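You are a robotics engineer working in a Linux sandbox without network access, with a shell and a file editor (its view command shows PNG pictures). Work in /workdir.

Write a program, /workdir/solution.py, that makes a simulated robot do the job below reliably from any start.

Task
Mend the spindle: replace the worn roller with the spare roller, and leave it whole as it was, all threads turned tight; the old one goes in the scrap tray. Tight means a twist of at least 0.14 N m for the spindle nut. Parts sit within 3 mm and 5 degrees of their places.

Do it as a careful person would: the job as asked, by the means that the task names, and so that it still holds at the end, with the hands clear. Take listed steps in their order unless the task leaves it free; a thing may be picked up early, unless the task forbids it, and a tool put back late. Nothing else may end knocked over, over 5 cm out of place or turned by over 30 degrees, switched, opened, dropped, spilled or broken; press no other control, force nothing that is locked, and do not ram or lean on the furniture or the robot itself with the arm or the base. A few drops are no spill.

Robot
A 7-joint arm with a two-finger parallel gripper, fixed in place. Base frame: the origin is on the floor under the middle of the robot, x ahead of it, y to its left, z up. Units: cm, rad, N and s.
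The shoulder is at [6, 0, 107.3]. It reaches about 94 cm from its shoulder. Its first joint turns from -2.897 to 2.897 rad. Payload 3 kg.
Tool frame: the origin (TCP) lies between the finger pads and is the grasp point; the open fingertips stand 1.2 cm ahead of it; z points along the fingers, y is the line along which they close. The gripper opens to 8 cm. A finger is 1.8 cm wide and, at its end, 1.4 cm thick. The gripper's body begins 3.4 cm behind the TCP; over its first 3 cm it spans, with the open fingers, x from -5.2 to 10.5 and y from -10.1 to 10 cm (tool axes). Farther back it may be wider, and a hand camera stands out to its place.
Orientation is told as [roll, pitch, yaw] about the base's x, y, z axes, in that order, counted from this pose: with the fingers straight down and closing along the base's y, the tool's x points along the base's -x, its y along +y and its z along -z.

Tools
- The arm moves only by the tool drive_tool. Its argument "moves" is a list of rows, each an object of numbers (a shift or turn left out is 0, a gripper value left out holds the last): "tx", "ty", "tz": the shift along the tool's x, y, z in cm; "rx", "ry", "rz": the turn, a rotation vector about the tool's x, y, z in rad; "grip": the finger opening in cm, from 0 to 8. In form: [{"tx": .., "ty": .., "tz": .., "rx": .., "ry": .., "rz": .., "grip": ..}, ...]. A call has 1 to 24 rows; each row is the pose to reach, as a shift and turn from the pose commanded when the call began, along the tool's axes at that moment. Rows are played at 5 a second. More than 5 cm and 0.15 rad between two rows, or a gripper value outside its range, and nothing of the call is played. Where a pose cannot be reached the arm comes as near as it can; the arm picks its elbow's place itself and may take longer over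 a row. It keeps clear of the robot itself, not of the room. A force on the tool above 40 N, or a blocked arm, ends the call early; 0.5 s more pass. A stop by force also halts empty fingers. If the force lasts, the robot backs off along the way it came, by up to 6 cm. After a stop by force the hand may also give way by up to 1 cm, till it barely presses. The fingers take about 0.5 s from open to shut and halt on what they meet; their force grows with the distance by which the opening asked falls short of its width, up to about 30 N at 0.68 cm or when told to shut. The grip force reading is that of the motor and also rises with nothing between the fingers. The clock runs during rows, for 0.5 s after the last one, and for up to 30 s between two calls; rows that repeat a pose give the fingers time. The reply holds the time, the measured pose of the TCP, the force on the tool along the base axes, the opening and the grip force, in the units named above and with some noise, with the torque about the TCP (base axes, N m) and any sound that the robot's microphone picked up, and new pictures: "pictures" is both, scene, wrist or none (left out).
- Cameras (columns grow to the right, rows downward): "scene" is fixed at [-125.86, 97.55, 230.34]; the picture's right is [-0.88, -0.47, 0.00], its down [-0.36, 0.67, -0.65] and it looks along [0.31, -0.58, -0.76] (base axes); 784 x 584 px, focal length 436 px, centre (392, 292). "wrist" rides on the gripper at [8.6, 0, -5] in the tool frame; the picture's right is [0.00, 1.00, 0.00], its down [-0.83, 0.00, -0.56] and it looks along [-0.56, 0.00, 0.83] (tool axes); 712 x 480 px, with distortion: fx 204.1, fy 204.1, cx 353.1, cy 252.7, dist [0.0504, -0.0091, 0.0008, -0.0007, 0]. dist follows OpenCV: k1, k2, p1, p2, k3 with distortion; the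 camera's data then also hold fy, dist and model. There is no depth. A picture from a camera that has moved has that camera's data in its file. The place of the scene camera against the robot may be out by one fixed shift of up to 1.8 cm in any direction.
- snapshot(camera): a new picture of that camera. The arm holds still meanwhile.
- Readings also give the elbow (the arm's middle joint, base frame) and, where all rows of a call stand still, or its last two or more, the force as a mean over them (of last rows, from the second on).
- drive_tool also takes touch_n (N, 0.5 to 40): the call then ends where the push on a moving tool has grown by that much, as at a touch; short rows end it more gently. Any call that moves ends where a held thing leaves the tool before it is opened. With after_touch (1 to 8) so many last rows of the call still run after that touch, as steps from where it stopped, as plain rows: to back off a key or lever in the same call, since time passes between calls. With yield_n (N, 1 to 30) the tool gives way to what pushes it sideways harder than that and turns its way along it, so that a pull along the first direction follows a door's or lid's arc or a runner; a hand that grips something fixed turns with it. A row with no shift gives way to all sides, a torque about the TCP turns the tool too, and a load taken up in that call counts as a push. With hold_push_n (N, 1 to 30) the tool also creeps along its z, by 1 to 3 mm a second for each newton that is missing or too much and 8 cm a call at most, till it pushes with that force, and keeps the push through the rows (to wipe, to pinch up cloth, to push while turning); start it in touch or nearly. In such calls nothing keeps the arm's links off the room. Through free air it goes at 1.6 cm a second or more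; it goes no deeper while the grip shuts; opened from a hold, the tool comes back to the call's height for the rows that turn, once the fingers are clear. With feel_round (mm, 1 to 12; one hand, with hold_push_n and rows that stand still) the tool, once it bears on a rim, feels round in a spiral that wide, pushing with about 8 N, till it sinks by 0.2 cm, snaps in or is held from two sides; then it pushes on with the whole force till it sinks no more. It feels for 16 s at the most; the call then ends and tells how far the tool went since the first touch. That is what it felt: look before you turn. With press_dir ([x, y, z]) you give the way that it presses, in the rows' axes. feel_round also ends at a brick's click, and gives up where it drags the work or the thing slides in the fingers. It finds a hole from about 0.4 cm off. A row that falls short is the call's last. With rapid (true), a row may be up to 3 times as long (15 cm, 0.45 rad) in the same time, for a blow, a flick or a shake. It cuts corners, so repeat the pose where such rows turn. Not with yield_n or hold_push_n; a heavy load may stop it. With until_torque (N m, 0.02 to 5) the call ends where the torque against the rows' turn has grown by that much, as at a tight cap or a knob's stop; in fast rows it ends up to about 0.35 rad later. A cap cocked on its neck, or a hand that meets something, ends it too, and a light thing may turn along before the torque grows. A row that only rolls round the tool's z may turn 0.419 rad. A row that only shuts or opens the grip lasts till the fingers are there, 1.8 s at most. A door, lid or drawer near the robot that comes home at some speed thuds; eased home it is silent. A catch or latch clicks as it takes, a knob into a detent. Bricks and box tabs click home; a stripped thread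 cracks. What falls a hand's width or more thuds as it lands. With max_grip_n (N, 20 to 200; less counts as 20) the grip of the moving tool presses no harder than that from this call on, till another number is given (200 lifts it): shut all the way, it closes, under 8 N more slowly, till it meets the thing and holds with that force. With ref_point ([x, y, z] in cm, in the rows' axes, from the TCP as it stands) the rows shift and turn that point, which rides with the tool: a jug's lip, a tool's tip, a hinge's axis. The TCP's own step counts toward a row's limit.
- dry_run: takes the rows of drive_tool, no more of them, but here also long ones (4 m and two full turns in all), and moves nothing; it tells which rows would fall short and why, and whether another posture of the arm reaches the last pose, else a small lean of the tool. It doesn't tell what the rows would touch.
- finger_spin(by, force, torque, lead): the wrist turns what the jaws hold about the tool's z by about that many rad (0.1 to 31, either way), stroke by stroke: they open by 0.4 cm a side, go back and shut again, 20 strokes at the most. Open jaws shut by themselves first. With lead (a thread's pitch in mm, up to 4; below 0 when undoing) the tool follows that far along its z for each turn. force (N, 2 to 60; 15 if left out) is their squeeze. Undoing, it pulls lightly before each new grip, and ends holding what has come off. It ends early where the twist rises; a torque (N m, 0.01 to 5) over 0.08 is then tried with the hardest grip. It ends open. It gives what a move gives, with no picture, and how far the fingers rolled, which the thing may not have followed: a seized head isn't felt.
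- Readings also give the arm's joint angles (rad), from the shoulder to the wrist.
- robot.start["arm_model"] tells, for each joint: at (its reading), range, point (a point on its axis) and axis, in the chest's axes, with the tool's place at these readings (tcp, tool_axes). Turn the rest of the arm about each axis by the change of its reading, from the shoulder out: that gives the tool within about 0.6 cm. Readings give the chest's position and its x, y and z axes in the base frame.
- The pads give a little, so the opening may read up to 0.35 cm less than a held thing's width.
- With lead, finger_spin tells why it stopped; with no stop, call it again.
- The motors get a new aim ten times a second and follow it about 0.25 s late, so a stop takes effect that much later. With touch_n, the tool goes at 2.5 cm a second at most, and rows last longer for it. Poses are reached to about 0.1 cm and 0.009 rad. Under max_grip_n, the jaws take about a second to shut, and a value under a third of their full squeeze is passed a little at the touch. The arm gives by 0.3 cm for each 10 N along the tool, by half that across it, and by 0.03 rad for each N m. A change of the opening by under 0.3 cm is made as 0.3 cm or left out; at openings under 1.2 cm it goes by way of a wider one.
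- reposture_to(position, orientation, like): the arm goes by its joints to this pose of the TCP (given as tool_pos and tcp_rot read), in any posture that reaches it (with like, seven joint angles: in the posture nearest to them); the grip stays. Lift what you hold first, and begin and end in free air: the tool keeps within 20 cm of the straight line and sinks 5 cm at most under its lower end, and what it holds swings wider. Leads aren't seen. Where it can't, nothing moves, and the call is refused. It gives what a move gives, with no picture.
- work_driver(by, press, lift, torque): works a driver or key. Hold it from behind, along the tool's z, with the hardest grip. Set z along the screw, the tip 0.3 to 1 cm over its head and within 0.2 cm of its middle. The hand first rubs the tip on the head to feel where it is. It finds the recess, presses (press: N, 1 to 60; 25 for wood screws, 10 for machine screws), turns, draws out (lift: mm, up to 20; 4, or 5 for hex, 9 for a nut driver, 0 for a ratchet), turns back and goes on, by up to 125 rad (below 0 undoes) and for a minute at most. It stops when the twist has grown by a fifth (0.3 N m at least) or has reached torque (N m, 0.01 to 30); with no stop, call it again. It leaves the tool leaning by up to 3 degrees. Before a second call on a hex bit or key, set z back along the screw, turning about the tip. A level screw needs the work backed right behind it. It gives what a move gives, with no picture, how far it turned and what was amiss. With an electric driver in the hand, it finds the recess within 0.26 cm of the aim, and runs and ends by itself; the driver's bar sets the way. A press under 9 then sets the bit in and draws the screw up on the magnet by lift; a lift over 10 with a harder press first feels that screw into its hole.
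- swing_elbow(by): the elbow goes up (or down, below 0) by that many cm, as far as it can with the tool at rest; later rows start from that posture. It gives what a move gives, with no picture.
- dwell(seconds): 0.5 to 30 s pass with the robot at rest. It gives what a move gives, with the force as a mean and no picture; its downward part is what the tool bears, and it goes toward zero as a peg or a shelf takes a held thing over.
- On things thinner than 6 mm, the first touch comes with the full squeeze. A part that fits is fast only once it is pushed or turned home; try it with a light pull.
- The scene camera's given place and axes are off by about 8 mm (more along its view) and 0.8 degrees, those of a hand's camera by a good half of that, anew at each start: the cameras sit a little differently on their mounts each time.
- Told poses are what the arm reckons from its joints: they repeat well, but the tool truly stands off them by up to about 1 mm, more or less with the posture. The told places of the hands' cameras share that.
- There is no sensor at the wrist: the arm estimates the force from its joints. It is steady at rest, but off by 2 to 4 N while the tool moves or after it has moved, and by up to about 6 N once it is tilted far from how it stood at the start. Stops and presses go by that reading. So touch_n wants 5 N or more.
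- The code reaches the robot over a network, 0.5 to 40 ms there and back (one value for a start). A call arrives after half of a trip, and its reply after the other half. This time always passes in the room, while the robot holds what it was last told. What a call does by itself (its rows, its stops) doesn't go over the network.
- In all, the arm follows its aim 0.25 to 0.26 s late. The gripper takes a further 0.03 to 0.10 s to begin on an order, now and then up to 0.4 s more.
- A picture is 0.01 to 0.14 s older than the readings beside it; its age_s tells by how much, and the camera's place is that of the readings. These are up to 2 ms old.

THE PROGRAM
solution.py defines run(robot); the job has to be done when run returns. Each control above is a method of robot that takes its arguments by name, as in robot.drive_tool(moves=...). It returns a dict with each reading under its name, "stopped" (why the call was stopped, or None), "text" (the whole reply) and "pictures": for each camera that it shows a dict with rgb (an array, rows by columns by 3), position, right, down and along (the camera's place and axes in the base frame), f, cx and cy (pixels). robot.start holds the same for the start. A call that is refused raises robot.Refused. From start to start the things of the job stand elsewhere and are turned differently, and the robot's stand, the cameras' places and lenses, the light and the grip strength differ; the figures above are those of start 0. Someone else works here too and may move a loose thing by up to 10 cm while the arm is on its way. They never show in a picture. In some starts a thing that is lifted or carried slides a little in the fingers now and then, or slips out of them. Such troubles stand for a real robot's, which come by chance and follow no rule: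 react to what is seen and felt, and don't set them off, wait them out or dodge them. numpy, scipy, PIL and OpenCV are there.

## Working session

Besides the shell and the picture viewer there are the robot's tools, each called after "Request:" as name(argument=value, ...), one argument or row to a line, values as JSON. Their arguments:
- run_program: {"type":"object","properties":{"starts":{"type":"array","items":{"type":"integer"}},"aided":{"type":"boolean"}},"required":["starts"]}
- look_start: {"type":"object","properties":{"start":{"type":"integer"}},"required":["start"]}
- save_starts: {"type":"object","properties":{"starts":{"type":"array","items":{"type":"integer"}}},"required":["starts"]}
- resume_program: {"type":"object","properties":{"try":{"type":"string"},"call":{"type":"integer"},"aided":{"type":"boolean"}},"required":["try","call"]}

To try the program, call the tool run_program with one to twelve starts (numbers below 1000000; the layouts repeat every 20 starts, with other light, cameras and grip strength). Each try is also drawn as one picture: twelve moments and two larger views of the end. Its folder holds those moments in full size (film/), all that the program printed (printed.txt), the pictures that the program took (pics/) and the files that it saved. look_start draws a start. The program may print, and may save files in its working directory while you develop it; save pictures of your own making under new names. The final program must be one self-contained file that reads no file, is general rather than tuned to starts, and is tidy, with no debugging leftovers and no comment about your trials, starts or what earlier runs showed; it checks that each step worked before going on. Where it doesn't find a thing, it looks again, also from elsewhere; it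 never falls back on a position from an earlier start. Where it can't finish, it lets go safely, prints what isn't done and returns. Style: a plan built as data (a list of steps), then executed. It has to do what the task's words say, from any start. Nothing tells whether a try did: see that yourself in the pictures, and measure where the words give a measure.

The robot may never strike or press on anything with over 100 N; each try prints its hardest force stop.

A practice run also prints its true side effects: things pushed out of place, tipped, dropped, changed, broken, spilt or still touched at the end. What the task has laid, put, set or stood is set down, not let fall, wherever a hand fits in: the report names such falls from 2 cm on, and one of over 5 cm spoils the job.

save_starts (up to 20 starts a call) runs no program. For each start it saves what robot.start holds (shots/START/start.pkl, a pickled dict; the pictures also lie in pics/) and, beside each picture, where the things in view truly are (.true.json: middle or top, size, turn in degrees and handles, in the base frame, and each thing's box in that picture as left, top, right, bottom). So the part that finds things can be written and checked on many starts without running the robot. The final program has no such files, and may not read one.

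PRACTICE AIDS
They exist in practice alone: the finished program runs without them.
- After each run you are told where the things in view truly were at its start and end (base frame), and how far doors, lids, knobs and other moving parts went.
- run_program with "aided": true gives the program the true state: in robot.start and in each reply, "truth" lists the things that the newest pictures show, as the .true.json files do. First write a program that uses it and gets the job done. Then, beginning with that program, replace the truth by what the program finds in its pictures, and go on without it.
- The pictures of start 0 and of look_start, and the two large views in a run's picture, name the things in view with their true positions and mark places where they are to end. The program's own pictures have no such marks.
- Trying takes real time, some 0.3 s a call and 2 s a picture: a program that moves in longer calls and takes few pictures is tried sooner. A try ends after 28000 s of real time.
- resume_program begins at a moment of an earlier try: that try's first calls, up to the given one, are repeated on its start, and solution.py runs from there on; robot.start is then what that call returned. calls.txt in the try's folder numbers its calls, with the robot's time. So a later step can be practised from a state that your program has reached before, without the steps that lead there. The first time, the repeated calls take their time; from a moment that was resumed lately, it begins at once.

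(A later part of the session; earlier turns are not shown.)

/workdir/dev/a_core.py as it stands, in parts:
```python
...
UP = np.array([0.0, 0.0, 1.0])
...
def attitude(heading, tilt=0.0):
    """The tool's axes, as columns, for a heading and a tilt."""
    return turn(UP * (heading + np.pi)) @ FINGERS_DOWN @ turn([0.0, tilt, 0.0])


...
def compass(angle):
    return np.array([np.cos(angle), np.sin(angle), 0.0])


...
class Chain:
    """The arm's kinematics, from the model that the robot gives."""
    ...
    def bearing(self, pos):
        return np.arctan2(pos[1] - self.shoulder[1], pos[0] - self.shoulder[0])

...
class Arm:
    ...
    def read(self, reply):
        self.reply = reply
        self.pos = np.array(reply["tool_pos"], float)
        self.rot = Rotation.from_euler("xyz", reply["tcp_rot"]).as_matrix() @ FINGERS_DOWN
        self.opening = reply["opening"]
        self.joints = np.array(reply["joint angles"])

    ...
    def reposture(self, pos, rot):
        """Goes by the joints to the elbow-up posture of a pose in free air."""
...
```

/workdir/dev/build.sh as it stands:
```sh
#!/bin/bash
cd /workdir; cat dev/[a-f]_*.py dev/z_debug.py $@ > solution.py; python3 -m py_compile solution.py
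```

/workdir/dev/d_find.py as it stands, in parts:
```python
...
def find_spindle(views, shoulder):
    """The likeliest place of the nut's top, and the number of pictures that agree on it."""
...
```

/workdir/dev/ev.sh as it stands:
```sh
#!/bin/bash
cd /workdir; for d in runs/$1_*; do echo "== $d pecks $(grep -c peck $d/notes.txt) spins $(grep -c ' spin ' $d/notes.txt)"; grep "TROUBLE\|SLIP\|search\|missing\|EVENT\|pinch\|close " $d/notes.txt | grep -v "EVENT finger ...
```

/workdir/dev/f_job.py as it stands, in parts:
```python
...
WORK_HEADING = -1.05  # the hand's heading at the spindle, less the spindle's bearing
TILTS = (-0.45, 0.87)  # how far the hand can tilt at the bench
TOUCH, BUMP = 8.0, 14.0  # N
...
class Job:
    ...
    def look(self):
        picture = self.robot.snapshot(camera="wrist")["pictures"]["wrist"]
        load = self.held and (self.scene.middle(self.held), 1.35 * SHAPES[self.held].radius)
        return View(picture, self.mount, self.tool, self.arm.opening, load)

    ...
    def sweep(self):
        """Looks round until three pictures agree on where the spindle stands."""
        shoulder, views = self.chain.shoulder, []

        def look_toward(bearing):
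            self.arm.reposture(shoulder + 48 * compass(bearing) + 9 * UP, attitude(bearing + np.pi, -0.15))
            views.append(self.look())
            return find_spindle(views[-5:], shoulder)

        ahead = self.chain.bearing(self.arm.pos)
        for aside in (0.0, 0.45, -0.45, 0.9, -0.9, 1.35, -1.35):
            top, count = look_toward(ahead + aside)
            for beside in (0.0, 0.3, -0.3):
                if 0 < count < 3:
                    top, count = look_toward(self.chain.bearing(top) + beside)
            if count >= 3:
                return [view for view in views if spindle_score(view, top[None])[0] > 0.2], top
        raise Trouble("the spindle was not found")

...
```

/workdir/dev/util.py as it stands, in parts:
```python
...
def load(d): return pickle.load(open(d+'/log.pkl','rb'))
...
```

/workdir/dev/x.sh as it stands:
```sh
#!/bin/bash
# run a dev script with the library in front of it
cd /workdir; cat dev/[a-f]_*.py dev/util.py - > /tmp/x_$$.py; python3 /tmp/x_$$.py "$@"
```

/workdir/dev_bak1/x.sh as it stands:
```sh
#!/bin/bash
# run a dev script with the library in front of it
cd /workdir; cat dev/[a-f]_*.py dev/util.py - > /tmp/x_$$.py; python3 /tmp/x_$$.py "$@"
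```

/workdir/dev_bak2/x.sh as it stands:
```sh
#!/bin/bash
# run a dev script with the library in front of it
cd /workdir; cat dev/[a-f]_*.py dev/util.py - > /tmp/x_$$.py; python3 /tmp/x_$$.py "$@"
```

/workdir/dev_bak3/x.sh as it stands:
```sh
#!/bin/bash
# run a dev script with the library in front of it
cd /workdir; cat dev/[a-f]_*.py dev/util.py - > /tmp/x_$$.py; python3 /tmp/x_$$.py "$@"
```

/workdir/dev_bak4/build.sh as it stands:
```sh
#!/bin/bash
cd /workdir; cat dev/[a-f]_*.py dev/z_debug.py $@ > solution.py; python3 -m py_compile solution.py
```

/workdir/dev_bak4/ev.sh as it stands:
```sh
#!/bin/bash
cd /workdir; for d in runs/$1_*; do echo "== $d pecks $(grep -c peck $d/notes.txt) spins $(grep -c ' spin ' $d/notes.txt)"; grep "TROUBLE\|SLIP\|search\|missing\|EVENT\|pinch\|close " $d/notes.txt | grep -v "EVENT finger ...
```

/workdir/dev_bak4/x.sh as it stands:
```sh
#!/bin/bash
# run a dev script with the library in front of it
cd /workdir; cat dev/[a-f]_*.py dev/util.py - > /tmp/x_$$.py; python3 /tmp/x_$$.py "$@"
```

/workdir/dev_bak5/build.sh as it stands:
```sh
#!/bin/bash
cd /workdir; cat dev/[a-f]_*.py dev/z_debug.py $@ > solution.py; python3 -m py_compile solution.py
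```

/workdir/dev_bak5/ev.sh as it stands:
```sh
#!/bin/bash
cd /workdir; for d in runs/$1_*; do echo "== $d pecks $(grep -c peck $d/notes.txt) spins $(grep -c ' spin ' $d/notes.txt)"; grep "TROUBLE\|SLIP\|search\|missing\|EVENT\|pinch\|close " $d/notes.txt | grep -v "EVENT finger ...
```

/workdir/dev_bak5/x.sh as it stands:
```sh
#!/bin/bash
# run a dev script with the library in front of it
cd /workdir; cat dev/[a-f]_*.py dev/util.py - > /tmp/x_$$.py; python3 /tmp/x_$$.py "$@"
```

Request:
run_program(
  starts=[818,822,824,827,831,837],
  aided=true,
)

```text
start 818: the program ran to its end; ended at 1215 s after 488 calls; force stops 0; side effects: none; picture: runs/029_start818/film.png
truly, at the start (base frame, cm): rubber roller middle [25.0, 65.2, 79.3], turned 0.0 degrees; spare roller middle [34.7, 66.5, 75.7], turned 11.0 degrees; rubber roller middle [25.0, 65.2, 88.5], turned 0.0 degrees; steel collar middle [25.0, 65.2, 90.7], turned 0.0 degrees; bronze bush middle [25.0, 65.2, 91.8], turned 0.0 degrees; spindle nut middle [25.0, 65.2, 93.1], turned 0.0 degrees; worn roller middle [25.0, 65.2, 83.9], turned 0.0 degrees; scrap tray top [29.3, 53.3, 74.4], turned 79.0 degrees
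truly, at the end (base frame, cm): rubber roller middle [25.0, 65.2, 79.3], turned 0.0 degrees; spare roller middle [25.0, 65.2, 83.9], turned -9.0 degrees; rubber roller middle [25.0, 65.2, 88.5], turned 0.0 degrees; steel collar middle [25.0, 65.2, 90.7], turned -1.0 degrees; bronze bush middle [25.0, 65.2, 91.8], turned -8.0 degrees; spindle nut middle [25.0, 65.2, 93.1], turned -3.0 degrees; worn roller middle [28.8, 53.2, 76.1], turned 4.0 degrees; scrap tray top [29.3, 53.3, 74.4], turned 79.0 degrees; scrap tray middle [29.3, 53.3, 75.5], turned 79.0 degrees
truly, parts that move: brown mailer left inner wall turns from 90 (shut) to 0 (open) degrees: 0 at the start, 0 to 0 on the way, 0 at the end; brown mailer left wall top turns from 90 (shut) to 0 (open) degrees: 0 at the start, 0 to 0 on the way, 0 at the end; brown mailer left outer wall turns from 90 (shut) to 0 (open) degrees: -0 at the start, -0 to -0 on the way, -0 at the end; brown mailer left back ear turns from 90 (shut) to 0 (open) degrees: 0 at the start, 0 to 0 on the way, 0 at the end
The spindle is mended.

start 822: the program ran to its end; ended at 1269 s after 467 calls; force stops 0; side effects: none; picture: runs/029_start822/film.png
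truly, at the start (base frame, cm): rubber roller middle [0.0, 70.2, 79.3], turned 0.0 degrees; spare roller middle [10.5, 75.7, 75.7], turned 52.0 degrees; nylon spacer middle [0.0, 70.2, 86.2], turned 0.0 degrees; rubber roller middle [0.0, 70.2, 88.5], turned 0.0 degrees; steel collar middle [0.0, 70.2, 90.7], turned 0.0 degrees; bronze bush middle [0.0, 70.2, 91.8], turned 0.0 degrees; spindle nut middle [0.0, 70.2, 93.1], turned 0.0 degrees; worn roller middle [0.0, 70.2, 83.9], turned 0.0 degrees; scrap tray top [-0.9, 59.4, 74.4], turned -162.0 degrees
truly, at the end (base frame, cm): rubber roller middle [0.0, 70.2, 79.3], turned 0.0 degrees; spare roller middle [0.0, 70.2, 83.9], turned 76.0 degrees; rubber roller middle [0.0, 70.2, 88.5], turned -10.0 degrees; steel collar middle [0.0, 70.2, 90.7], turned -1.0 degrees; bronze bush middle [0.0, 70.2, 91.8], turned 14.0 degrees; spindle nut middle [0.0, 70.2, 93.1], turned -13.0 degrees; worn roller middle [-1.4, 59.3, 76.1], turned -9.0 degrees; scrap tray top [-0.9, 59.4, 74.4], turned -162.0 degrees; scrap tray middle [-0.9, 59.4, 75.5], turned -162.0 degrees
truly, parts that move: brown mailer left inner wall turns from 90 (shut) to 0 (open) degrees: 0 at the start, 0 to 0 on the way, 0 at the end; brown mailer left wall top turns from 90 (shut) to 0 (open) degrees: 0 at the start, 0 to 0 on the way, 0 at the end; brown mailer left outer wall turns from 90 (shut) to 0 (open) degrees: -0 at the start, -0 to -0 on the way, -0 at the end; brown mailer left front ear turns from 90 (shut) to 0 (open) degrees: -0 at the start, -0 to -0 on the way, -0 at the end; brown mailer left back ear turns from 90 (shut) to 0 (open) degrees: 0 at the start, 0 to 0 on the way, 0 at the end; brown mailer left lid wing turns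 from 90 (shut) to 0 (open) degrees: 0 at the start, 0 to 0 on the way, 0 at the end
The spindle is mended.

start 824: the program ran to its end; ended at 1230 s after 442 calls; force stops 0; side effects: none; picture: runs/029_start824/film.png
truly, at the start (base frame, cm): rubber roller middle [63.8, 42.6, 79.3], turned -45.0 degrees; spare roller middle [68.0, 49.4, 75.7], turned 29.0 degrees; rubber roller middle [63.8, 42.6, 88.5], turned -45.0 degrees; steel collar middle [63.8, 42.6, 90.7], turned -45.0 degrees; bronze bush middle [63.8, 42.6, 91.8], turned -45.0 degrees; spindle nut middle [63.8, 42.6, 93.1], turned -45.0 degrees; worn roller middle [63.8, 42.6, 83.9], turned -45.0 degrees; scrap tray top [53.2, 53.2, 74.4], turned -45.0 degrees
truly, at the end (base frame, cm): rubber roller middle [63.8, 42.6, 79.3], turned -45.0 degrees; spare roller middle [63.8, 42.6, 83.9], turned -128.0 degrees; rubber roller middle [63.8, 42.6, 88.5], turned -42.0 degrees; steel collar middle [63.8, 42.6, 90.7], turned -45.0 degrees; bronze bush middle [63.8, 42.5, 91.8], turned -47.0 degrees; spindle nut middle [63.8, 42.6, 93.1], turned -48.0 degrees; worn roller middle [52.7, 53.2, 76.1], turned -21.0 degrees; scrap tray top [53.2, 53.2, 74.4], turned -45.0 degrees; scrap tray middle [53.2, 53.2, 75.5], turned -45.0 degrees
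truly, parts that move: brown mailer left inner wall turns from 90 (shut) to 0 (open) degrees: 0 at the start, 0 to 0 on the way, 0 at the end; brown mailer left outer wall turns from 90 (shut) to 0 (open) degrees: -0 at the start, -0 to -0 on the way, -0 at the end; brown mailer left front ear turns from 90 (shut) to 0 (open) degrees: -0 at the start, -0 to -0 on the way, -0 at the end; brown mailer left back ear turns from 90 (shut) to 0 (open) degrees: 0 at the start, 0 to 0 on the way, 0 at the end; brown mailer left wall top turns from 90 (shut) to 0 (open) degrees: 0 at the start, 0 to 0 on the way, 0 at the end; brown mailer left lid wing turns from 90 (shut) to 0 (open) degrees: 0 at the start, 0 to 0 on the way, 0 at the end
The spindle is mended.

start 827: the program ran to its end; ended at 1337 s after 442 calls; force stops 0; side effects: none; picture: runs/029_start827/film.png
truly, at the start (base frame, cm): rubber roller middle [53.2, -60.3, 79.3], turned -135.0 degrees; nylon spacer middle [53.2, -60.3, 81.6], turned -135.0 degrees; spare roller middle [45.8, -55.4, 75.7], turned -160.0 degrees; nylon spacer middle [53.2, -60.3, 86.2], turned -135.0 degrees; rubber roller middle [53.2, -60.3, 88.5], turned -135.0 degrees; steel collar middle [53.2, -60.3, 90.7], turned -135.0 degrees; bronze bush middle [53.2, -60.3, 91.8], turned -135.0 degrees; spindle nut middle [53.2, -60.3, 93.1], turned -135.0 degrees; worn roller middle [53.2, -60.3, 83.9], turned -135.0 degrees; scrap tray top [63.8, -49.7, 74.4], turned -135.0 degrees
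truly, at the end (base frame, cm): rubber roller middle [53.2, -60.3, 79.3], turned -135.0 degrees; spare roller middle [53.2, -60.2, 83.9], turned 178.0 degrees; rubber roller middle [53.2, -60.3, 88.5], turned -134.0 degrees; steel collar middle [53.2, -60.2, 90.7], turned -136.0 degrees; bronze bush middle [53.2, -60.2, 91.8], turned -134.0 degrees; spindle nut middle [53.2, -60.3, 93.1], turned -148.0 degrees; worn roller middle [63.8, -49.5, 76.1], turned -112.0 degrees; scrap tray top [63.8, -49.7, 74.4], turned -135.0 degrees; scrap tray middle [63.8, -49.7, 75.5], turned -135.0 degrees
truly, parts that move: brown mailer left inner wall turns from 90 (shut) to 0 (open) degrees: 0 at the start, 0 to 0 on the way, 0 at the end; brown mailer left wall top turns from 90 (shut) to 0 (open) degrees: 0 at the start, 0 to 0 on the way, 0 at the end; brown mailer left outer wall turns from 90 (shut) to 0 (open) degrees: -0 at the start, -0 to -0 on the way, -0 at the end; brown mailer left front ear turns from 90 (shut) to 0 (open) degrees: -0 at the start, -0 to -0 on the way, -0 at the end; brown mailer left back ear turns from 90 (shut) to 0 (open) degrees: 0 at the start, 0 to 0 on the way, 0 at the end
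The spindle is mended.

start 831: the program ran to its end; ended at 1456 s after 530 calls; force stops 0; side effects: none; picture: runs/029_start831/film.png
truly, at the start (base frame, cm): rubber roller middle [28.4, 56.7, 79.3], turned -45.0 degrees; nylon spacer middle [28.4, 56.7, 81.6], turned -45.0 degrees; spare roller middle [26.7, 70.8, 75.7], turned 58.0 degrees; nylon spacer middle [28.4, 56.7, 86.2], turned -45.0 degrees; rubber roller middle [28.4, 56.7, 88.5], turned -45.0 degrees; steel collar middle [28.4, 56.7, 90.7], turned -45.0 degrees; bronze bush middle [28.4, 56.7, 91.8], turned -45.0 degrees; spindle nut middle [28.4, 56.7, 93.1], turned -45.0 degrees; worn roller middle [28.4, 56.7, 83.9], turned -45.0 degrees; jotter middle [45.4, 24.9, 74.8], turned -42.0 degrees
truly, at the end (base frame, cm): rubber roller middle [28.4, 56.7, 79.3], turned -45.0 degrees; spare roller middle [28.4, 56.7, 83.9], turned 54.0 degrees; rubber roller middle [28.4, 56.7, 88.5], turned -45.0 degrees; steel collar middle [28.4, 56.7, 90.7], turned -45.0 degrees; bronze bush middle [28.4, 56.7, 91.8], turned -48.0 degrees; spindle nut middle [28.4, 56.7, 93.1], turned 23.0 degrees; worn roller middle [17.6, 67.2, 76.1], turned -34.0 degrees; scrap tray top [17.8, 67.3, 74.4], turned -45.0 degrees; scrap tray middle [17.8, 67.3, 75.5], turned -45.0 degrees
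truly, parts that move: brown mailer left inner wall turns from 90 (shut) to 0 (open) degrees: 0 at the start, 0 to 0 on the way, 0 at the end; brown mailer left wall top turns from 90 (shut) to 0 (open) degrees: 0 at the start, 0 to 0 on the way, 0 at the end; brown mailer left outer wall turns from 90 (shut) to 0 (open) degrees: -0 at the start, -0 to -0 on the way, -0 at the end; brown mailer left back ear turns from 90 (shut) to 0 (open) degrees: 0 at the start, 0 to 0 on the way, 0 at the end; brown mailer left lid wing turns from 90 (shut) to 0 (open) degrees: 0 at the start, 0 to 0 on the way, 0 at the end; brown mailer left front ear turns from 90 (shut) to 0 (open) degrees: -0 at the start, -0 to -0 on the way, -0 at the end; brown mailer front wall turns from 90 (shut) to 0 (open) degrees: 0 at the start, 0 to 0 on the way, 0 at the end; brown mailer back wall turns from 90 (shut) to 0 (open) degrees: -0 at the start, -0 to -0 on the way, -0 at the end
The spindle is mended.

start 837: the program ran to its end; ended at 1286 s after 461 calls; force stops 0; side effects: none; picture: runs/029_start837/film.png
truly, at the start (base frame, cm): rubber roller middle [28.4, 70.9, 79.3], turned -45.0 degrees; spare roller middle [25.5, 53.8, 75.7], turned -122.0 degrees; rubber roller middle [28.4, 70.9, 88.5], turned -45.0 degrees; steel collar middle [28.4, 70.9, 90.7], turned -45.0 degrees; spindle nut middle [28.4, 70.9, 93.1], turned -45.0 degrees; worn roller middle [28.4, 70.9, 83.9], turned -45.0 degrees; scrap tray top [17.8, 81.5, 74.4], turned -45.0 degrees
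truly, at the end (base frame, cm): rubber roller middle [28.4, 70.9, 79.3], turned -45.0 degrees; spare roller middle [28.4, 70.9, 83.9], turned -120.0 degrees; rubber roller middle [28.4, 70.9, 88.5], turned -45.0 degrees; steel collar middle [28.4, 70.9, 90.7], turned -18.0 degrees; bronze bush middle [28.5, 70.8, 91.8], turned -55.0 degrees; spindle nut middle [28.4, 70.9, 93.1], turned -70.0 degrees; worn roller middle [17.5, 81.2, 76.1], turned -24.0 degrees; scrap tray top [17.8, 81.5, 74.4], turned -45.0 degrees; scrap tray middle [17.8, 81.5, 75.5], turned -45.0 degrees
truly, parts that move: brown mailer left inner wall turns from 90 (shut) to 0 (open) degrees: 0 at the start, 0 to 0 on the way, 0 at the end; brown mailer left wall top turns from 90 (shut) to 0 (open) degrees: 0 at the start, 0 to 0 on the way, 0 at the end; brown mailer left outer wall turns from 90 (shut) to 0 (open) degrees: -0 at the start, -0 to -0 on the way, -0 at the end; brown mailer left back ear turns from 90 (shut) to 0 (open) degrees: 0 at the start, 0 to 0 on the way, 0 at the end; brown mailer left front ear turns from 90 (shut) to 0 (open) degrees: -0 at the start, -0 to -0 on the way, -0 at the end; brown mailer left lid wing turns from 90 (shut) to 0 (open) degrees: 0 at the start, 0 to 0 on the way, 0 at the end
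The spindle is mended.
```

```bash
cd /workdir && for d in runs/029_*; do echo $d $(grep HOLD $d/notes.txt | awk '{printf "%s:%s:%s ", $5,$(NF-1),substr($NF,1,1)}'); done; dev/ev.sh 029 | cut -c1-130
```

```text
runs/029_start818 spare:-0.450:F spare:0.785:T spacer:0.785:F spacer:0.785:T upper:0.000:F upper:0.000:T collar:0.785:F collar:0.000:T bush:0.785:F bush:0.000:T nut:0.785:F nut:0.000:T
runs/029_start822 spare:-0.450:F spare:0.785:T spacer:0.785:F spacer:0.785:T upper:0.785:F upper:0.000:T collar:0.785:F collar:0.000:T bush:0.000:F bush:0.000:T nut:0.000:F nut:0.000:T
runs/029_start824 spare:-0.450:F spare:0.785:T spacer:0.785:F spacer:0.785:T upper:0.000:F upper:0.000:T collar:0.000:F collar:0.000:T bush:0.000:F bush:0.000:T nut:0.000:F nut:0.000:T
runs/029_start827 spare:0.400:F spare:0.785:T spacer:0.785:F spacer:0.785:T upper:0.000:F upper:0.000:T collar:0.000:F collar:0.000:T bush:0.785:F bush:0.000:T nut:0.000:F nut:0.000:T
runs/029_start831 spare:0.000:F spare:0.785:T spacer:0.785:F spacer:0.785:T upper:0.785:F upper:0.000:T collar:0.785:F collar:0.000:T bush:0.000:F bush:0.000:T nut:-0.450:F nut:-0.450:F nut:-0.450:F nut:0.870:F nut:0.000:T
runs/029_start837 spare:0.000:F spare:0.785:T spacer:0.400:F spacer:0.785:T upper:0.785:F upper:0.000:T collar:0.785:F collar:0.000:T bush:0.000:F bush:0.000:T nut:0.000:F nut:0.000:T
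== runs/029_start818 pecks 9 spins 6
c1 p-1 t1 EVENT reposture_to the arm was blocked (arm near the robot's body); the commanded pose is now the measured one [-14.23 4
c167 p34 t480 close spare roller 0.046 [0.11 -0.96 0.00] [0.00 0.00 1.00]
c176 p37 t489 search spare roller 0.752 [39.48 61.89 74.06] [0.00 0.00 1.00]
c195 p41 t569 TROUBLE spare roller a pose is out of reach
== runs/029_start822 pecks 7 spins 6
c115 p23 t377 SLIP upper roller [0.01 70.15 97.75]
c177 p37 t524 close spare roller -0.038 [-0.62 0.17 0.00] [0.00 0.00 1.00]
c184 p40 t532 search spare roller 0.716 [15.29 72.66 74.00] [0.00 0.00 1.00]
== runs/029_start824 pecks 7 spins 6
== runs/029_start827 pecks 7 spins 6
== runs/029_start831 pecks 7 spins 6
c71 p14 t282 SLIP nut [37.48 49.24 92.68]
c81 p17 t292 search nut 0.764 [37.69 49.24 73.97] [0.00 0.00 1.00]
c197 p39 t580 TROUBLE spare roller a pose is out of reach
c416 p75 t1029 SLIP nut [40.18 47.70 96.96]
c424 p78 t1036 search nut 0.716 [43.92 34.55 73.97] [0.00 0.00 1.00]
c429 p80 t1065 close nut 0.527 [0.02 -0.11 1.49] [0.00 0.03 -1.00]
c435 p80 t1084 SLIP nut [43.69 34.50 89.16]
c443 p83 t1091 search nut 0.795 [44.01 34.52 73.97] [0.00 0.00 1.00]
c448 p85 t1120 close nut 0.520 [0.04 -0.04 1.46] [-0.00 0.01 -1.00]
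c461 p87 t1167 close nut 0.498 [-0.53 0.36 1.45] [0.99 0.12 -0.06]
c467 p89 t1180 close nut 0.517 [1.65 0.24 -0.05] [-0.98 -0.19 -0.03]
== runs/029_start837 pecks 7 spins 6
c295 p55 t844 close collar 0.203 [-0.78 -1.38 0.00] [0.00 0.00 1.00]
c302 p58 t852 search collar 0.562 [30.53 54.37 73.96] [0.00 0.00 1.00]
```

```bash
cd /workdir && cat dev/b_view.py dev/c_fit.py dev/d_find.py
```

```text
# -------------------------------------------------------------------------------- the pictures

def told_pose(picture):
    axes = np.column_stack([picture["right"], picture["down"], picture["along"]])
    return np.array(picture["position"], float), Rotation.from_matrix(axes).as_matrix()


class View:
    """A picture of the hand camera.

    `mount` holds the shift and turn that correct the camera's told pose, `tool` the tool's pose in
    the told camera frame, and `load` the centre (tool frame) and radius of a ball round a held part.
    """

    def __init__(self, picture, mount, tool, opening, load=None):
        self.told_pos, self.told_rot = told_pose(picture)
        self.tool_pos, self.tool_rot = self.told_pos + self.told_rot @ tool[0], self.told_rot @ tool[1]
        self.opening, self.load = opening, load
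        self.focal = np.array([picture["f"], picture.get("fy", picture["f"])])
        self.centre = np.array([picture["cx"], picture["cy"]]) - 0.5
        self.lens = np.array(picture.get("dist", np.zeros(5)), float)
        self.rgb = np.asarray(picture["rgb"])[..., :3].astype(np.float32)
        self.log = np.log(self.rgb + 0.2 * np.median(self.rgb) + 4).astype(np.float32)
        self.grey = np.median(self.log, axis=(0, 1))
        smooth = cv2.GaussianBlur(self.log, (0, 0), 0.7)
        self.slope = [cv2.Scharr(smooth, -1, 1 - i, i) / 32 for i in (0, 1)]
        self.set_mount(mount)

    def set_mount(self, mount):
        self.mount = mount
        self.pos = self.told_pos + self.told_rot @ mount[:3]
        self.rot = self.told_rot @ turn(mount[3:])

    def project(self, points):
        """The pixels at which points of the base frame show."""
        local = (points - self.pos) @ self.rot
        x, y = np.moveaxis(local[..., :2] / np.maximum(local[..., 2:], 1e-3), -1, 0)
        k1, k2, p1, p2, k3 = self.lens
        r2 = np.minimum(x * x + y * y, 4.5)
        gain = 1 + r2 * (k1 + r2 * (k2 + r2 * k3))
        return np.stack([x * gain + 2 * p1 * x * y + p2 * (r2 + 2 * x * x),
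                         y * gain + 2 * p2 * x * y + p1 * (r2 + 2 * y * y)], -1) * self.focal + self.centre

    def inside(self, pixels, border=3):
        size = np.array(self.rgb.shape[1::-1])
        return np.all((pixels > border) & (pixels < size - 1 - border), axis=-1)

    def hidden(self, points):
        """Whether the hand or its load stands between the camera and these points."""
        eye = (self.pos - self.tool_pos) @ self.tool_rot
        sight = (points - self.tool_pos) @ self.tool_rot - eye
        share = (1.05 - eye[0]) / np.minimum(sight[..., 0], -1e-3)
        y, z = np.abs(eye[1] + share * sight[..., 1]), eye[2] + share * sight[..., 2]
        inner = self.opening / 2 - 0.1 - (self.opening / 2) * 0.2 * (share < 0.8)
        finger = (y > inner) & (y < self.opening / 2 + 1.7 + np.maximum(-z, 0) * 1.2) & (z < 1.45)
        hidden = (share < 1) & (finger | (z < -2.8))
        if self.load is not None:
            aside = np.linalg.norm(np.cross(sight, self.load[0] - eye), axis=-1)
            hidden |= aside < self.load[1] * np.linalg.norm(sight, axis=-1)
        return hidden

    @staticmethod
    def sample(image, pixels):
        flat = np.clip(pixels, -9, 9999).reshape(-1, 2).astype(np.float32)
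        padded = np.vstack([flat, np.zeros((-len(flat) % 1024, 2), np.float32)]).reshape(-1, 1024, 2)
        values = cv2.remap(image, padded, None, cv2.INTER_CUBIC, borderMode=cv2.BORDER_REPLICATE)
        return values.reshape(-1, *image.shape[2:])[:len(flat)].reshape(*pixels.shape[:-1], *image.shape[2:])

    def colour(self, points):
        """The logarithms of red, green and blue where these points show."""
        return self.sample(self.log, self.project(points))


def outline(view, shape, feet, axis):
    """Points, tangents and shares of the edges that a part shows, for many feet at once."""
    feet, length = feet + shape.neck * axis, shape.height - shape.neck
    eye = view.pos - feet
    rise = np.sum(eye * axis, -1, keepdims=True)
    near = eye - rise * axis
    away = np.linalg.norm(near, axis=-1, keepdims=True) + 1e-6
    near = near / away
    side = np.cross(axis, near)
    limb = np.arccos(np.minimum(shape.radius / away, 1.0))
    one = np.ones_like(limb)
    top, base = rise > length, rise < 0
    whole, half = np.arange(-11.5, 12) / 12, np.arange(-4.5, 5) / 5
    arcs = [(shape.radius, length * ~base, np.where(top | base, np.pi, limb) * whole, 1.0),
            (shape.bore, np.where(base, -shape.neck, length), np.pi * (top | base) * whole[::2], 2.0),
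            (shape.radius, length * base, limb * half, 0.7)]
    if shape.neck:
        arcs.append((NECK_RADIUS, -shape.neck, np.where(base, np.pi, limb * ~top) * whole[::2], 1.5))
    points, tangents = [], []
    for radius, height, angles, share in arcs:
        cos, sin = np.cos(angles)[..., None], np.sin(angles)[..., None]
        points.append((feet + height * axis)[:, None] + radius * (cos * near[:, None] + sin * side[:, None]))
        tangents.append(share * radius * (angles[:, 1] - angles[:, 0])[:, None, None]
                        * (cos * side[:, None] - sin * near[:, None]))
    for sign in (-1, 1):
        rim = feet + shape.radius * (np.cos(limb) * near + sign * np.sin(limb) * side)
        points.append(rim[:, None] + (np.arange(0.5, 5) / 5 * length)[:, None] * (one * axis)[:, None])
        tangents.append(np.repeat(((limb > 0) * axis)[:, None] * length / 5, 5, axis=1))
    return np.concatenate(points, 1), np.concatenate(tangents, 1)


def edge_score(view, shape, feet, axis=UP, all_round=False):
    """How well the picture's edges run along a part's outline: about 0 for none, 1 for all.

    With `all_round`, the direction that fits worst counts for half, so that no straight edge passes.
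    """
    points, tangents = outline(view, shape, feet, axis)
    pixels = view.project(points)
    along = (view.project(points + 0.01 * tangents) - pixels) * 100
    length = np.linalg.norm(along, axis=-1)
    along /= length[..., None] + 1e-9
    gx, gy = (view.sample(slope, pixels) for slope in view.slope)
    across = np.linalg.norm(gx * along[..., 1:] - gy * along[..., :1], axis=-1)
    astray = np.linalg.norm(gx * along[..., :1] + gy * along[..., 1:], axis=-1)
    strength = (across - astray) / (across + astray + 0.12)
    weight = length * view.inside(pixels) * ~view.hidden(points)
    found, wanted = 1.2 * weight * strength, weight + 0.2 * length + 1e-9
    score = found.sum(1) / wanted.sum(1)
    if not all_round:
        return score
    shares = np.square(np.square(along @ np.array([[1, 0.71, 0, -0.71], [0, 0.71, 1, 0.71]])))
    worst = np.min(np.einsum("ij,ijk->ik", found, shares) / (np.einsum("ij,ijk->ik", wanted, shares) + 1e-9), 1)
    return (score + worst) / 2


def climb(score, start, ways, reach, step, finest=0.01):
    """The best point on a grid round `start`, refined on finer and finer grids."""
    ways = np.atleast_2d(ways)
    while True:
        points = start + grid(*[span(r, step) for r in np.broadcast_to(reach, len(ways))]) @ ways
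        scores = np.concatenate([score(points[i:i + 4000]) for i in range(0, len(points), 4000)])
        start = points[np.argmax(scores)]
        if step <= finest:
            return start, scores.max()
        reach, step = 1.5 * step, step / 2


def brightness(colour):
    return colour.mean(-1)


def warmth(colour):
    return (colour[..., 0] + colour[..., 1]) / 2 - colour[..., 2]


def redness(colour):
    return colour[..., 0] - (colour[..., 1] + colour[..., 2]) / 2


def spindle_score(view, tops):
    """How much the picture looks like the whole spindle, with its nut's top at these points."""
    near = (view.pos - tops) * [1, 1, 0]
    near /= np.linalg.norm(near, axis=1, keepdims=True) + 1e-6
    side = np.cross(UP, near)
    places = np.array([(0.9, 0, -0.3), (1.6, 0, -5.5), (1.6, 0, -10.2), (1.6, 0, -14.7), (3.2, 0, -19.3),
                       (0, 3.2, -5.3), (0, -3.2, -5.3), (0, 3.2, 0), (0, -3.2, 0)])
    points = tops[:, None] + places[:, :1] * near[:, None] + places[:, 1:2] * side[:, None] + places[:, 2:] * UP
    pixels = view.project(points)
    nut, upper, worn, lower, plate, left, right, *beside = view.sample(view.log, pixels).swapaxes(0, 1)
    cues = [(warmth(nut) - np.maximum(*map(warmth, beside))) / 0.4,
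            (np.minimum(brightness(left), brightness(right)) - brightness(upper)) / 0.4,
            brightness(worn - upper) / 0.4, brightness(worn - lower) / 0.4,
            (plate[:, 2] - plate[:, 0] - worn[:, 2] + worn[:, 0]) / 0.25]
    cues = np.tanh(cues)
    seen = view.inside(pixels[:, :5]).all(1) & ~view.hidden(points[:, :5]).any(1)
    return seen * ((cues.mean(0) + cues.min(0)) / 2 - 0.25)


def find_spindle(views, shoulder):
    """The likeliest place of the nut's top, and the number of pictures that agree on it."""
    tops = grid(span(90, 0.8), span(90, 0.8), [0.0])
    tops = tops[(apart(tops, 0 * UP) > 35) & (apart(tops, 0 * UP) < 90)] + level(shoulder, 0)

    def score(points):
        return sum(spindle_score(view, points) for view in views)

    found = []
    for z in np.arange(78, 106, 1.5):
        scores = score(tops + z * UP)
        found.append((scores.max(), tops[np.argmax(scores)] + z * UP))
    found.sort(key=lambda item: -item[0])
    top, _ = max((climb(score, top, np.eye(3), 1.5, 0.3, 0.3) for _, top in found[:5]), key=lambda item: item[1])
    return top, sum(spindle_score(view, top[None])[0] > 0.25 for view in views)


def calibrate(views, top, reach):
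    """The camera's true mount and the nut's top, from the nut's outline in several pictures."""
    nut, mount = SHAPES["nut"], views[0].mount
    for window, loss in ((reach, "soft_l1"), (0.3, "cauchy")):
        marks = []
        for view in views:
            view.set_mount(mount)
            across = np.linalg.svd((top - view.pos)[None])[2][1:]
            foot, score = climb(lambda feet: edge_score(view, nut, feet), top - nut.height * UP,
                                across, window, 0.07, 0.005)
            if score > 0.25 and view.inside(view.project(foot), 30):
                marks.append((view, view.project(foot + nut.height * UP)))

        def misses(guess):
            for view in views:
                view.set_mount(guess[:6])
            seen = [(view.project(guess[6:]) - pixel) / 0.4 for view, pixel in marks]
            return np.concatenate([*seen, guess[:3] / 0.6, guess[3:6] / 0.012, (guess[6:] - top) / 5])

        fit = least_squares(misses, np.r_[mount, top], loss=loss, x_scale=[1] * 3 + [0.05] * 3 + [1] * 3)
        mount, top = fit.x[:6], fit.x[6:]
    agreeing = np.linalg.norm(misses(fit.x)[:-9].reshape(-1, 2), axis=1) < 4
    return mount, top, int(agreeing.sum())


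def agreed_slopes(views, points):
    """The colour gradients that the pictures agree on, for a grid of points in a plane; NaN if unseen."""
    slopes = []
    for view in views:
        pixels = view.project(points)
        seen = view.inside(pixels) & ~view.hidden(points)
        image = np.where(seen[..., None], view.sample(view.log, pixels), np.nan)
        slopes.append(np.stack(np.gradient(ndimage.gaussian_filter(image, (1, 1, 0)), axis=(0, 1)), -1))
    slopes = np.ma.masked_invalid(slopes)
    return np.where(slopes.count(axis=0) >= 3, np.ma.median(slopes, axis=0).filled(0), np.nan)


def find_leaning(views, centre, offsets, slopes, bearing):
    """The plane (a point, its normal) of the leaflet that leans behind the spindle.

    Its foot is a straight edge on the bench, and the pictures agree on the print that rises from it.
    """
    angles, distances = bearing + span(1.3, 0.015), np.arange(6, 34, 0.5)
    lengths = []
    for angle in angles:
        across, along = np.linalg.norm(slopes @ turn(UP * angle)[:2, :2], axis=-2).T
        lengths.append(np.histogram(offsets @ compass(angle), distances,
                                    weights=np.tanh(np.maximum(across - 3 * along, 0) / 0.03))[0])
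    lengths = np.array(lengths)
    peaks = np.argwhere(lengths == ndimage.maximum_filter(lengths, (21, 9)))
    planes = []
    for i, j in sorted(peaks, key=lambda peak: -lengths[tuple(peak)])[:6]:
        foot, along = centre + distances[j] * compass(angles[i]), compass(angles[i] + np.pi / 2)
        up = np.cos(LEAFLET_LEAN) * compass(angles[i]) + np.sin(LEAFLET_LEAN) * UP
        points = foot + span(30, 0.4)[:, None, None] * along + np.arange(6, 22, 0.4)[:, None] * up
        planes.append((lengths[i, j] * np.nansum(agreed_slopes(views, points) ** 2), foot, np.cross(up, along)))
    return max(planes, key=lambda plane: plane[0])[1:]


def find_plate(views, base):
    """The yaw of the spindle's blue plate."""
    corners = grid([-1, 1], [-1, 1], [0])

    def score(yaws):
        turns, total = turn(yaws * UP), 0
        for sign, margin in ((2, [-0.3, -0.3, 0]), (-1, [-0.3, 0.3, 0]), (-1, [0.3, -0.3, 0])):
            points = base + PLATE[2] * UP + np.einsum("nij,kj->nki", turns, corners * (PLATE + margin))
            for view in views:
                colour = view.colour(points) - view.grey
                seen = view.inside(view.project(points)) & ~view.hidden(points)
                total = total + sign * np.sum(seen * np.clip(colour[..., 2] - colour[..., 0], 0, 0.25), 1)
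        return total

    return climb(score, np.zeros(1), [1.0], np.pi / 2, 0.02)[0][0]


def tray_score(view, poses, bench, in_sight):
    """How well a red box at these poses (x, y, 10 * yaw) covers the red in a picture."""
    edge = np.linspace(-0.8, 0.8, 6)
    ring = np.concatenate([grid(edge, [-1, 1]), grid([-1, 1], edge)]) * TRAY[:2]
    outward = np.concatenate([grid(0 * edge, [-1, 1]), grid([-1, 1], 0 * edge)])
    local = np.array([[np.column_stack([ring + outward * (gap - inset), np.full(len(ring), bench + z)])
                       for inset, z in ((0.0, TRAY[2]), (0.4, 0.0))] for gap in (-0.4, 0.4)])
    points = np.einsum("nij,abcj->nabci", turn(poses[:, 2:] / 10 * UP), local)
    points[..., :2] += poses[:, None, None, None, :2]
    red = np.clip((redness(view.colour(points) - view.grey) - 0.15) / 0.3, 0, 1)
    red = np.where(in_sight(view, points), red, 0.5)
    return red[:, 0].min(1).mean(1) - red[:, 1].min(1).mean(1)


def reddest_spot(views, centre, reach, in_sight):
    """The point near `centre` that has the most red round it."""
    spots = centre + grid(span(reach, 1.0), span(reach, 1.0), [1.5])
    points = spots[:, None] + grid(span(3.6, 1.8), span(3.6, 1.8), [0.0])
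    red = sum(np.mean(np.where(in_sight(view, points), redness(view.colour(points) - view.grey) > 0.3, 0.3), 1)
              for view in views)
    return spots[np.argmax(ndimage.uniform_filter(red.reshape(2 * round(reach) + 1, -1), 3))]


def colour_score(view, shape, feet, axis=UP):
    """Whether a part at these places has its proper colour: from -1 for no to 1 for yes."""
    middle = feet + axis * shape.height / 2
    ring = np.array([compass(angle) for angle in np.arange(12) * np.pi / 6])
    body = view.colour(middle[:, None] + ring * 0.8 * min(shape.radius, 0.55 * shape.height + 0.4))
    around = view.colour(middle[:, None] + ring * (shape.radius + shape.height / 2 + 0.8))
    colour = np.median(body, 1) - np.median(around, 1)
    warm, dark = np.tanh((warmth(colour) - 0.15) / 0.1), np.tanh((-brightness(colour) - 0.25) / 0.2)
    return {"brass": warm, "bronze": warm, "black": np.minimum(dark, -warm), "pale": -warm}[shape.colour]


def part_score(views, shape, feet, axis=UP, all_round=False):
    """How well a part fits at these places; of several pictures, two have to bear it out."""
    scores = [edge_score(view, shape, feet, axis, all_round) + 0.1 * colour_score(view, shape, feet, axis)
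              for view in views]
    return np.sort(scores, axis=0)[-2:][0]
```

```bash
cd /workdir && head -6 runs/029_start818/notes.txt | cut -c1-300; head -5 runs/029_start818/calls.txt | cut -c1-400; grep -l "reposture_to the arm" runs/*/notes.txt; for d in 818 831; do grep -B7 -A5 TROUBLE runs/029_start$d/notes.txt | cut -c1-200; echo; done; grep -c "out of reach" runs/02[1-8]*/notes.txt | grep -v ":0"
```

```text
c1 p-1 t1 EVENT reposture_to the arm was blocked (arm near the robot's body); the commanded pose is now the measured one [-14.23 46.22 116.52] []
c10 p4 t21 calibrated [24.81 65.19 94.37] 5 5 [0.06 -0.29 0.26 -0.00 -0.00 -0.00]
c27 p12 t44 calibrated [24.91 65.24 93.93] 13 13 [-0.04 -0.43 0.59 -0.00 -0.00 -0.00]
c27 p12 t44 tray 0.905 [29.16 53.39 14.02]
c27 p12 t44 spare 0.608 [34.53 66.51 74.06] tray [29.16 53.39 74.06]
c30 p12 t60 felt 93.880 [24.91 65.24 93.93]
1 1.3 s reposture_to
2 1.3 s snapshot
3 6.0 s reposture_to
4 6.1 s snapshot
5 10.4 s reposture_to
runs/029_start818/notes.txt
c185 p39 t520 HOLD spare roller -0.450 False
c186 p39 t524 choose spare roller 8.260 [4.19 70.22 77.05] -0.558 0.450 []
c188 p40 t539 tray 0.517 [29.06 53.29 13.53]
c188 p40 t539 choose spare roller 8.260 [4.19 70.22 77.05] -0.558 0.450 []
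c190 p40 t563 set down spare roller [-0.01 0.07 0.03] [0.80 0.00 0.20]
c193 p41 t566 close spare roller 0.555 [0.05 0.08 0.00] [0.00 0.00 1.00]
c193 p41 t566 choose spare roller -1.488 [3.84 69.71 77.30] -0.563 0.785 [(0.7853981633974483, 3.2, np.True_)]
c195 p41 t569 TROUBLE spare roller a pose is out of reach
c195 p41 t569 choose spare roller -1.488 [3.84 69.71 77.30] -0.563 0.785 [(0.7853981633974483, 3.2, np.True_)]
c199 p42 t574 tray 0.958 [29.06 53.49 13.83]
c199 p42 t574 choose spare roller -1.488 [3.84 69.71 77.30] -0.563 0.785 [(0.7853981633974483, 3.2, np.True_)]
c202 p43 t582 close spare roller 0.741 [-0.13 -0.09 0.00] [0.00 0.00 1.00]
c202 p43 t582 choose spare roller -1.505 [3.71 69.62 77.30] -0.565 0.785 [(0.7853981633974483, 3.2, np.True_)]

c187 p37 t540 HOLD spare roller 0.000 False
c188 p37 t544 choose spare roller 6.625 [35.96 73.23 77.02] -1.239 0.000 []
c190 p38 t554 tray 0.538 [18.02 67.38 -7.92]
c190 p38 t554 choose spare roller 6.625 [35.96 73.23 77.02] -1.239 0.000 []
c192 p38 t574 set down spare roller [0.05 -0.04 0.26] [-1.40 -0.30 -1.20]
c195 p39 t577 close spare roller 0.700 [0.02 -0.02 0.00] [0.00 0.00 1.00]
c195 p39 t577 choose spare roller -2 [35.87 73.18 77.20] -1.240 0.785 [(0.7853981633974483, 3.2, np.True_)]
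c197 p39 t580 TROUBLE spare roller a pose is out of reach
c197 p39 t580 choose spare roller -2 [35.87 73.18 77.20] -1.240 0.785 [(0.7853981633974483, 3.2, np.True_)]
c201 p40 t584 choose spare roller -2 [35.87 73.18 77.20] -1.240 0.785 [(0.7853981633974483, 3.2, np.True_)]
c204 p41 t592 close spare roller 0.700 [-0.03 0.05 0.00] [0.00 0.00 1.00]
c204 p41 t592 choose spare roller -2 [35.84 73.23 77.20] -1.241 0.785 [(0.7853981633974483, 3.2, np.True_)]
c211 p41 t599 closed 3.200 3.040 36.900 [-1.00 0.20 0.70] [1.34 1.21 -0.03 1.01 -0.94 1.00 -1.19]
```

```bash
cd /workdir && dev/x.sh <<'EOF'
for d in ('029_start818','028_start718','027_start718'):
    L=load('runs/'+d); s=L['start']; print(d,s['tool_pos'],s['tcp_rot'],s['joint angles']); print('   ',L['log'][0]['pos'],L['log'][0]['joints'])
EOF
head -3 runs/028_start718/calls.txt
```

```text
029_start818 [-14.3, 46.35, 116.48] [0.0, 0.0, 0.002] [1.517, -0.194, 0.429, 2.025, 0.084, 1.295, 1.916]
    [-14.23  46.22 116.52] [ 1.52  -0.208  0.426  2.04   0.086  1.279  1.768]
028_start718 [32.83, 35.55, 113.8] [0.0, 0.0, -0.002] [0.895, -0.353, 0.026, 2.271, 0.01, 1.223, 0.918]
    [ 34.93  38.33 116.33] [ 0.895 -0.344  0.026  2.236  0.009  1.096 -0.012]
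027_start718 [32.83, 35.55, 113.8] [0.0, 0.0, -0.002] [0.895, -0.353, 0.026, 2.271, 0.01, 1.223, 0.918]
    [ 34.93  38.31 116.31] [ 0.925 -0.339 -0.002  2.231  0.     1.105  0.   ]
1 2.0 s reposture_to
2 2.0 s snapshot
3 4.7 s reposture_to
```

```bash
cd /workdir && dev/x.sh <<'EOF'
rows=[]
for d in sorted(glob.glob('runs/02[1-9]_start*')):
    try: L=load(d)
    except Exception as ex: continue
    s=L['start']; log=L['log']; tops=[e['top'] for e in log if e['top'] is not None]
    if not tops or log[0]['parts'] is not None: continue
    ch=Chain(s); b0=ch.bearing(np.array(s['tool_pos'])); b1=ch.bearing(tops[0])
    sw=[round(float(ch.bearing(e['pos'])),2) for e in log if e['tag']=='look_toward']
    rows.append((round(float(b0-b1),2),round(float(b0),2),round(float(b1),2),d[5:],sw,np.round(s['tool_pos']).tolist()))
rows.sort()
for r in rows[:8]+rows[-8:]: print(r)
print(len(rows), sorted(r[1] for r in rows)[-6:], sorted(r[1] for r in rows)[:6], max(len(r[4]) for r in rows))
for r in rows:
    if len(r[4])>3: print(r)
EOF
```

```text
(-0.86, -0.01, 0.85, '024_start419', [-0.01, 0.23, 1.21, 0.54], [45.0, -0.0, 117.0])
(-0.83, 0.08, 0.91, '027_start716', [0.08, 0.41, 1.25, 0.61], [55.0, 4.0, 119.0])
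(-0.82, -0.82, 0.0, '025_start512', [-0.83, -0.62, 0.31, -0.3], [30.0, -26.0, 117.0])
(-0.81, 0.48, 1.29, '022_start218', [0.48, 0.99, 1.62, 1.0], [42.0, 19.0, 121.0])
(-0.8, 0.11, 0.91, '024_start416', [0.11, 0.39, 1.23, 0.61], [45.0, 4.0, 112.0])
(-0.76, 0.02, 0.77, '027_start714', [0.02, 0.82, 1.08], [44.0, 1.0, 114.0])
(-0.75, 0.02, 0.77, '028_start800', [0.02, 0.56, 1.04, 0.45], [46.0, 1.0, 114.0])
(-0.73, -1.64, -0.91, '026_start607', [-1.64, -0.89, -0.61], [3.0, -47.0, 122.0])
(0.69, 1.98, 1.29, '029_start818', [1.98, 1.26, 1.6], [-14.0, 46.0, 116.0])
(0.72, 1.82, 1.09, '026_start610', [1.82, 1.06, 1.39], [-3.0, 38.0, 122.0])
(0.75, 1.39, 0.63, '021_start104', [1.39, 1.48, 1.78, 1.19, 1.84, 0.62, 0.93], [14.0, 42.0, 116.0])
(0.76, -0.16, -0.92, '028_start808', [-0.16, -0.94, -0.62], [38.0, -5.0, 121.0])
(0.76, 1.51, 0.75, '024_start413', [1.51, 0.89, 1.04, 0.44], [9.0, 54.0, 113.0])
(0.81, -0.11, -0.92, '025_start508', [-0.11, -0.69, -0.63, -1.24], [39.0, -4.0, 121.0])
(0.82, 0.74, -0.07, '027_start715', [0.74, 1.19, 0.29, -0.1, 0.24], [36.0, 28.0, 114.0])
(0.85, 0.78, -0.07, '023_start315', [0.78, 1.23, 0.33, -0.09, 0.22], [33.0, 27.0, 122.0])
80 [1.84, 1.86, 1.88, 1.91, 1.96, 1.98] [-1.64, -1.42, -1.39, -0.86, -0.82, -0.77] 7
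(-0.86, -0.01, 0.85, '024_start419', [-0.01, 0.23, 1.21, 0.54], [45.0, -0.0, 117.0])
(-0.83, 0.08, 0.91, '027_start716', [0.08, 0.41, 1.25, 0.61], [55.0, 4.0, 119.0])
(-0.82, -0.82, 0.0, '025_start512', [-0.83, -0.62, 0.31, -0.3], [30.0, -26.0, 117.0])
(-0.81, 0.48, 1.29, '022_start218', [0.48, 0.99, 1.62, 1.0], [42.0, 19.0, 121.0])
(-0.8, 0.11, 0.91, '024_start416', [0.11, 0.39, 1.23, 0.61], [45.0, 4.0, 112.0])
(-0.75, 0.02, 0.77, '028_start800', [0.02, 0.56, 1.04, 0.45], [46.0, 1.0, 114.0])
(0.75, 1.39, 0.63, '021_start104', [1.39, 1.48, 1.78, 1.19, 1.84, 0.62, 0.93], [14.0, 42.0, 116.0])
(0.76, 1.51, 0.75, '024_start413', [1.51, 0.89, 1.04, 0.44], [9.0, 54.0, 113.0])
(0.81, -0.11, -0.92, '025_start508', [-0.11, -0.69, -0.63, -1.24], [39.0, -4.0, 121.0])
(0.82, 0.74, -0.07, '027_start715', [0.74, 1.19, 0.29, -0.1, 0.24], [36.0, 28.0, 114.0])
(0.85, 0.78, -0.07, '023_start315', [0.78, 1.23, 0.33, -0.09, 0.22], [33.0, 27.0, 122.0])
```

View /workdir/runs/029_start818/film.png

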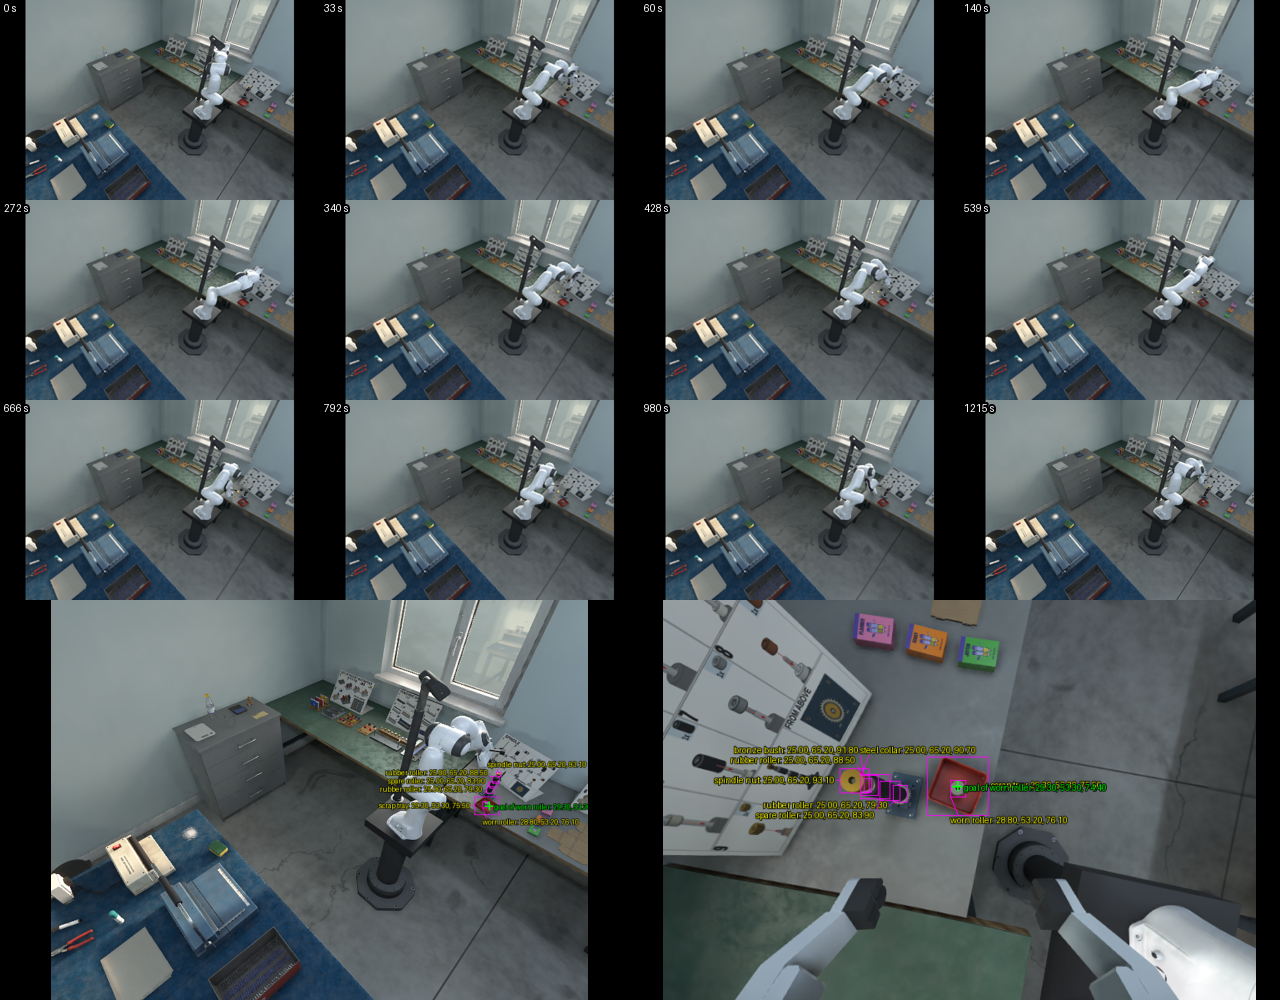

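```bash
cd /workdir && python3 - <<'EOF'
p='dev/f_job.py'; s=open(p).read()
old=s[s.index('        def look_toward(bearing):'):s.index('            for beside in (0.0, 0.3, -0.3):')]
new='''        def look_toward(bearing):
            with suppress(Trouble):
                self.arm.reposture(shoulder + 48 * compass(bearing) + 9 * UP, attitude(bearing + np.pi, -0.15))
            views.append(self.look())
            return find_spindle(views[-5:], shoulder)

        ahead = np.clip(self.chain.bearing(self.arm.pos), -1.5, 1.5)
        bearings = ahead + 0.45 * np.array([0, 1, -1, 2, -2, 3, -3, 4, -4])
        for bearing in bearings[np.abs(bearings) < SWEEP]:
            top, count = look_toward(bearing)
'''
s=s.replace(old,new)
s=s.replace('''TILTS = (-0.45, 0.87)''','''SWEEP = 2.0  # the bearing up to which the arm keeps clear of the robot's mast
TILTS = (-0.45, 0.87)''')
open(p,'w').write(s)
EOF
sed -n 78,104p dev/f_job.py; dev/build.sh
```

```text
    def look(self):
        picture = self.robot.snapshot(camera="wrist")["pictures"]["wrist"]
        load = self.held and (self.scene.middle(self.held), 1.35 * SHAPES[self.held].radius)
        return View(picture, self.mount, self.tool, self.arm.opening, load)

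    # Getting to know the bench

    def sweep(self):
        """Looks round until three pictures agree on where the spindle stands."""
        shoulder, views = self.chain.shoulder, []

        def look_toward(bearing):
            with suppress(Trouble):
                self.arm.reposture(shoulder + 48 * compass(bearing) + 9 * UP, attitude(bearing + np.pi, -0.15))
            views.append(self.look())
            return find_spindle(views[-5:], shoulder)

        ahead = np.clip(self.chain.bearing(self.arm.pos), -1.5, 1.5)
        bearings = ahead + 0.45 * np.array([0, 1, -1, 2, -2, 3, -3, 4, -4])
        for bearing in bearings[np.abs(bearings) < SWEEP]:
            top, count = look_toward(bearing)
            for beside in (0.0, 0.3, -0.3):
                if 0 < count < 3:
                    top, count = look_toward(self.chain.bearing(top) + beside)
            if count >= 3:
                return [view for view in views if spindle_score(view, top[None])[0] > 0.2], top
```

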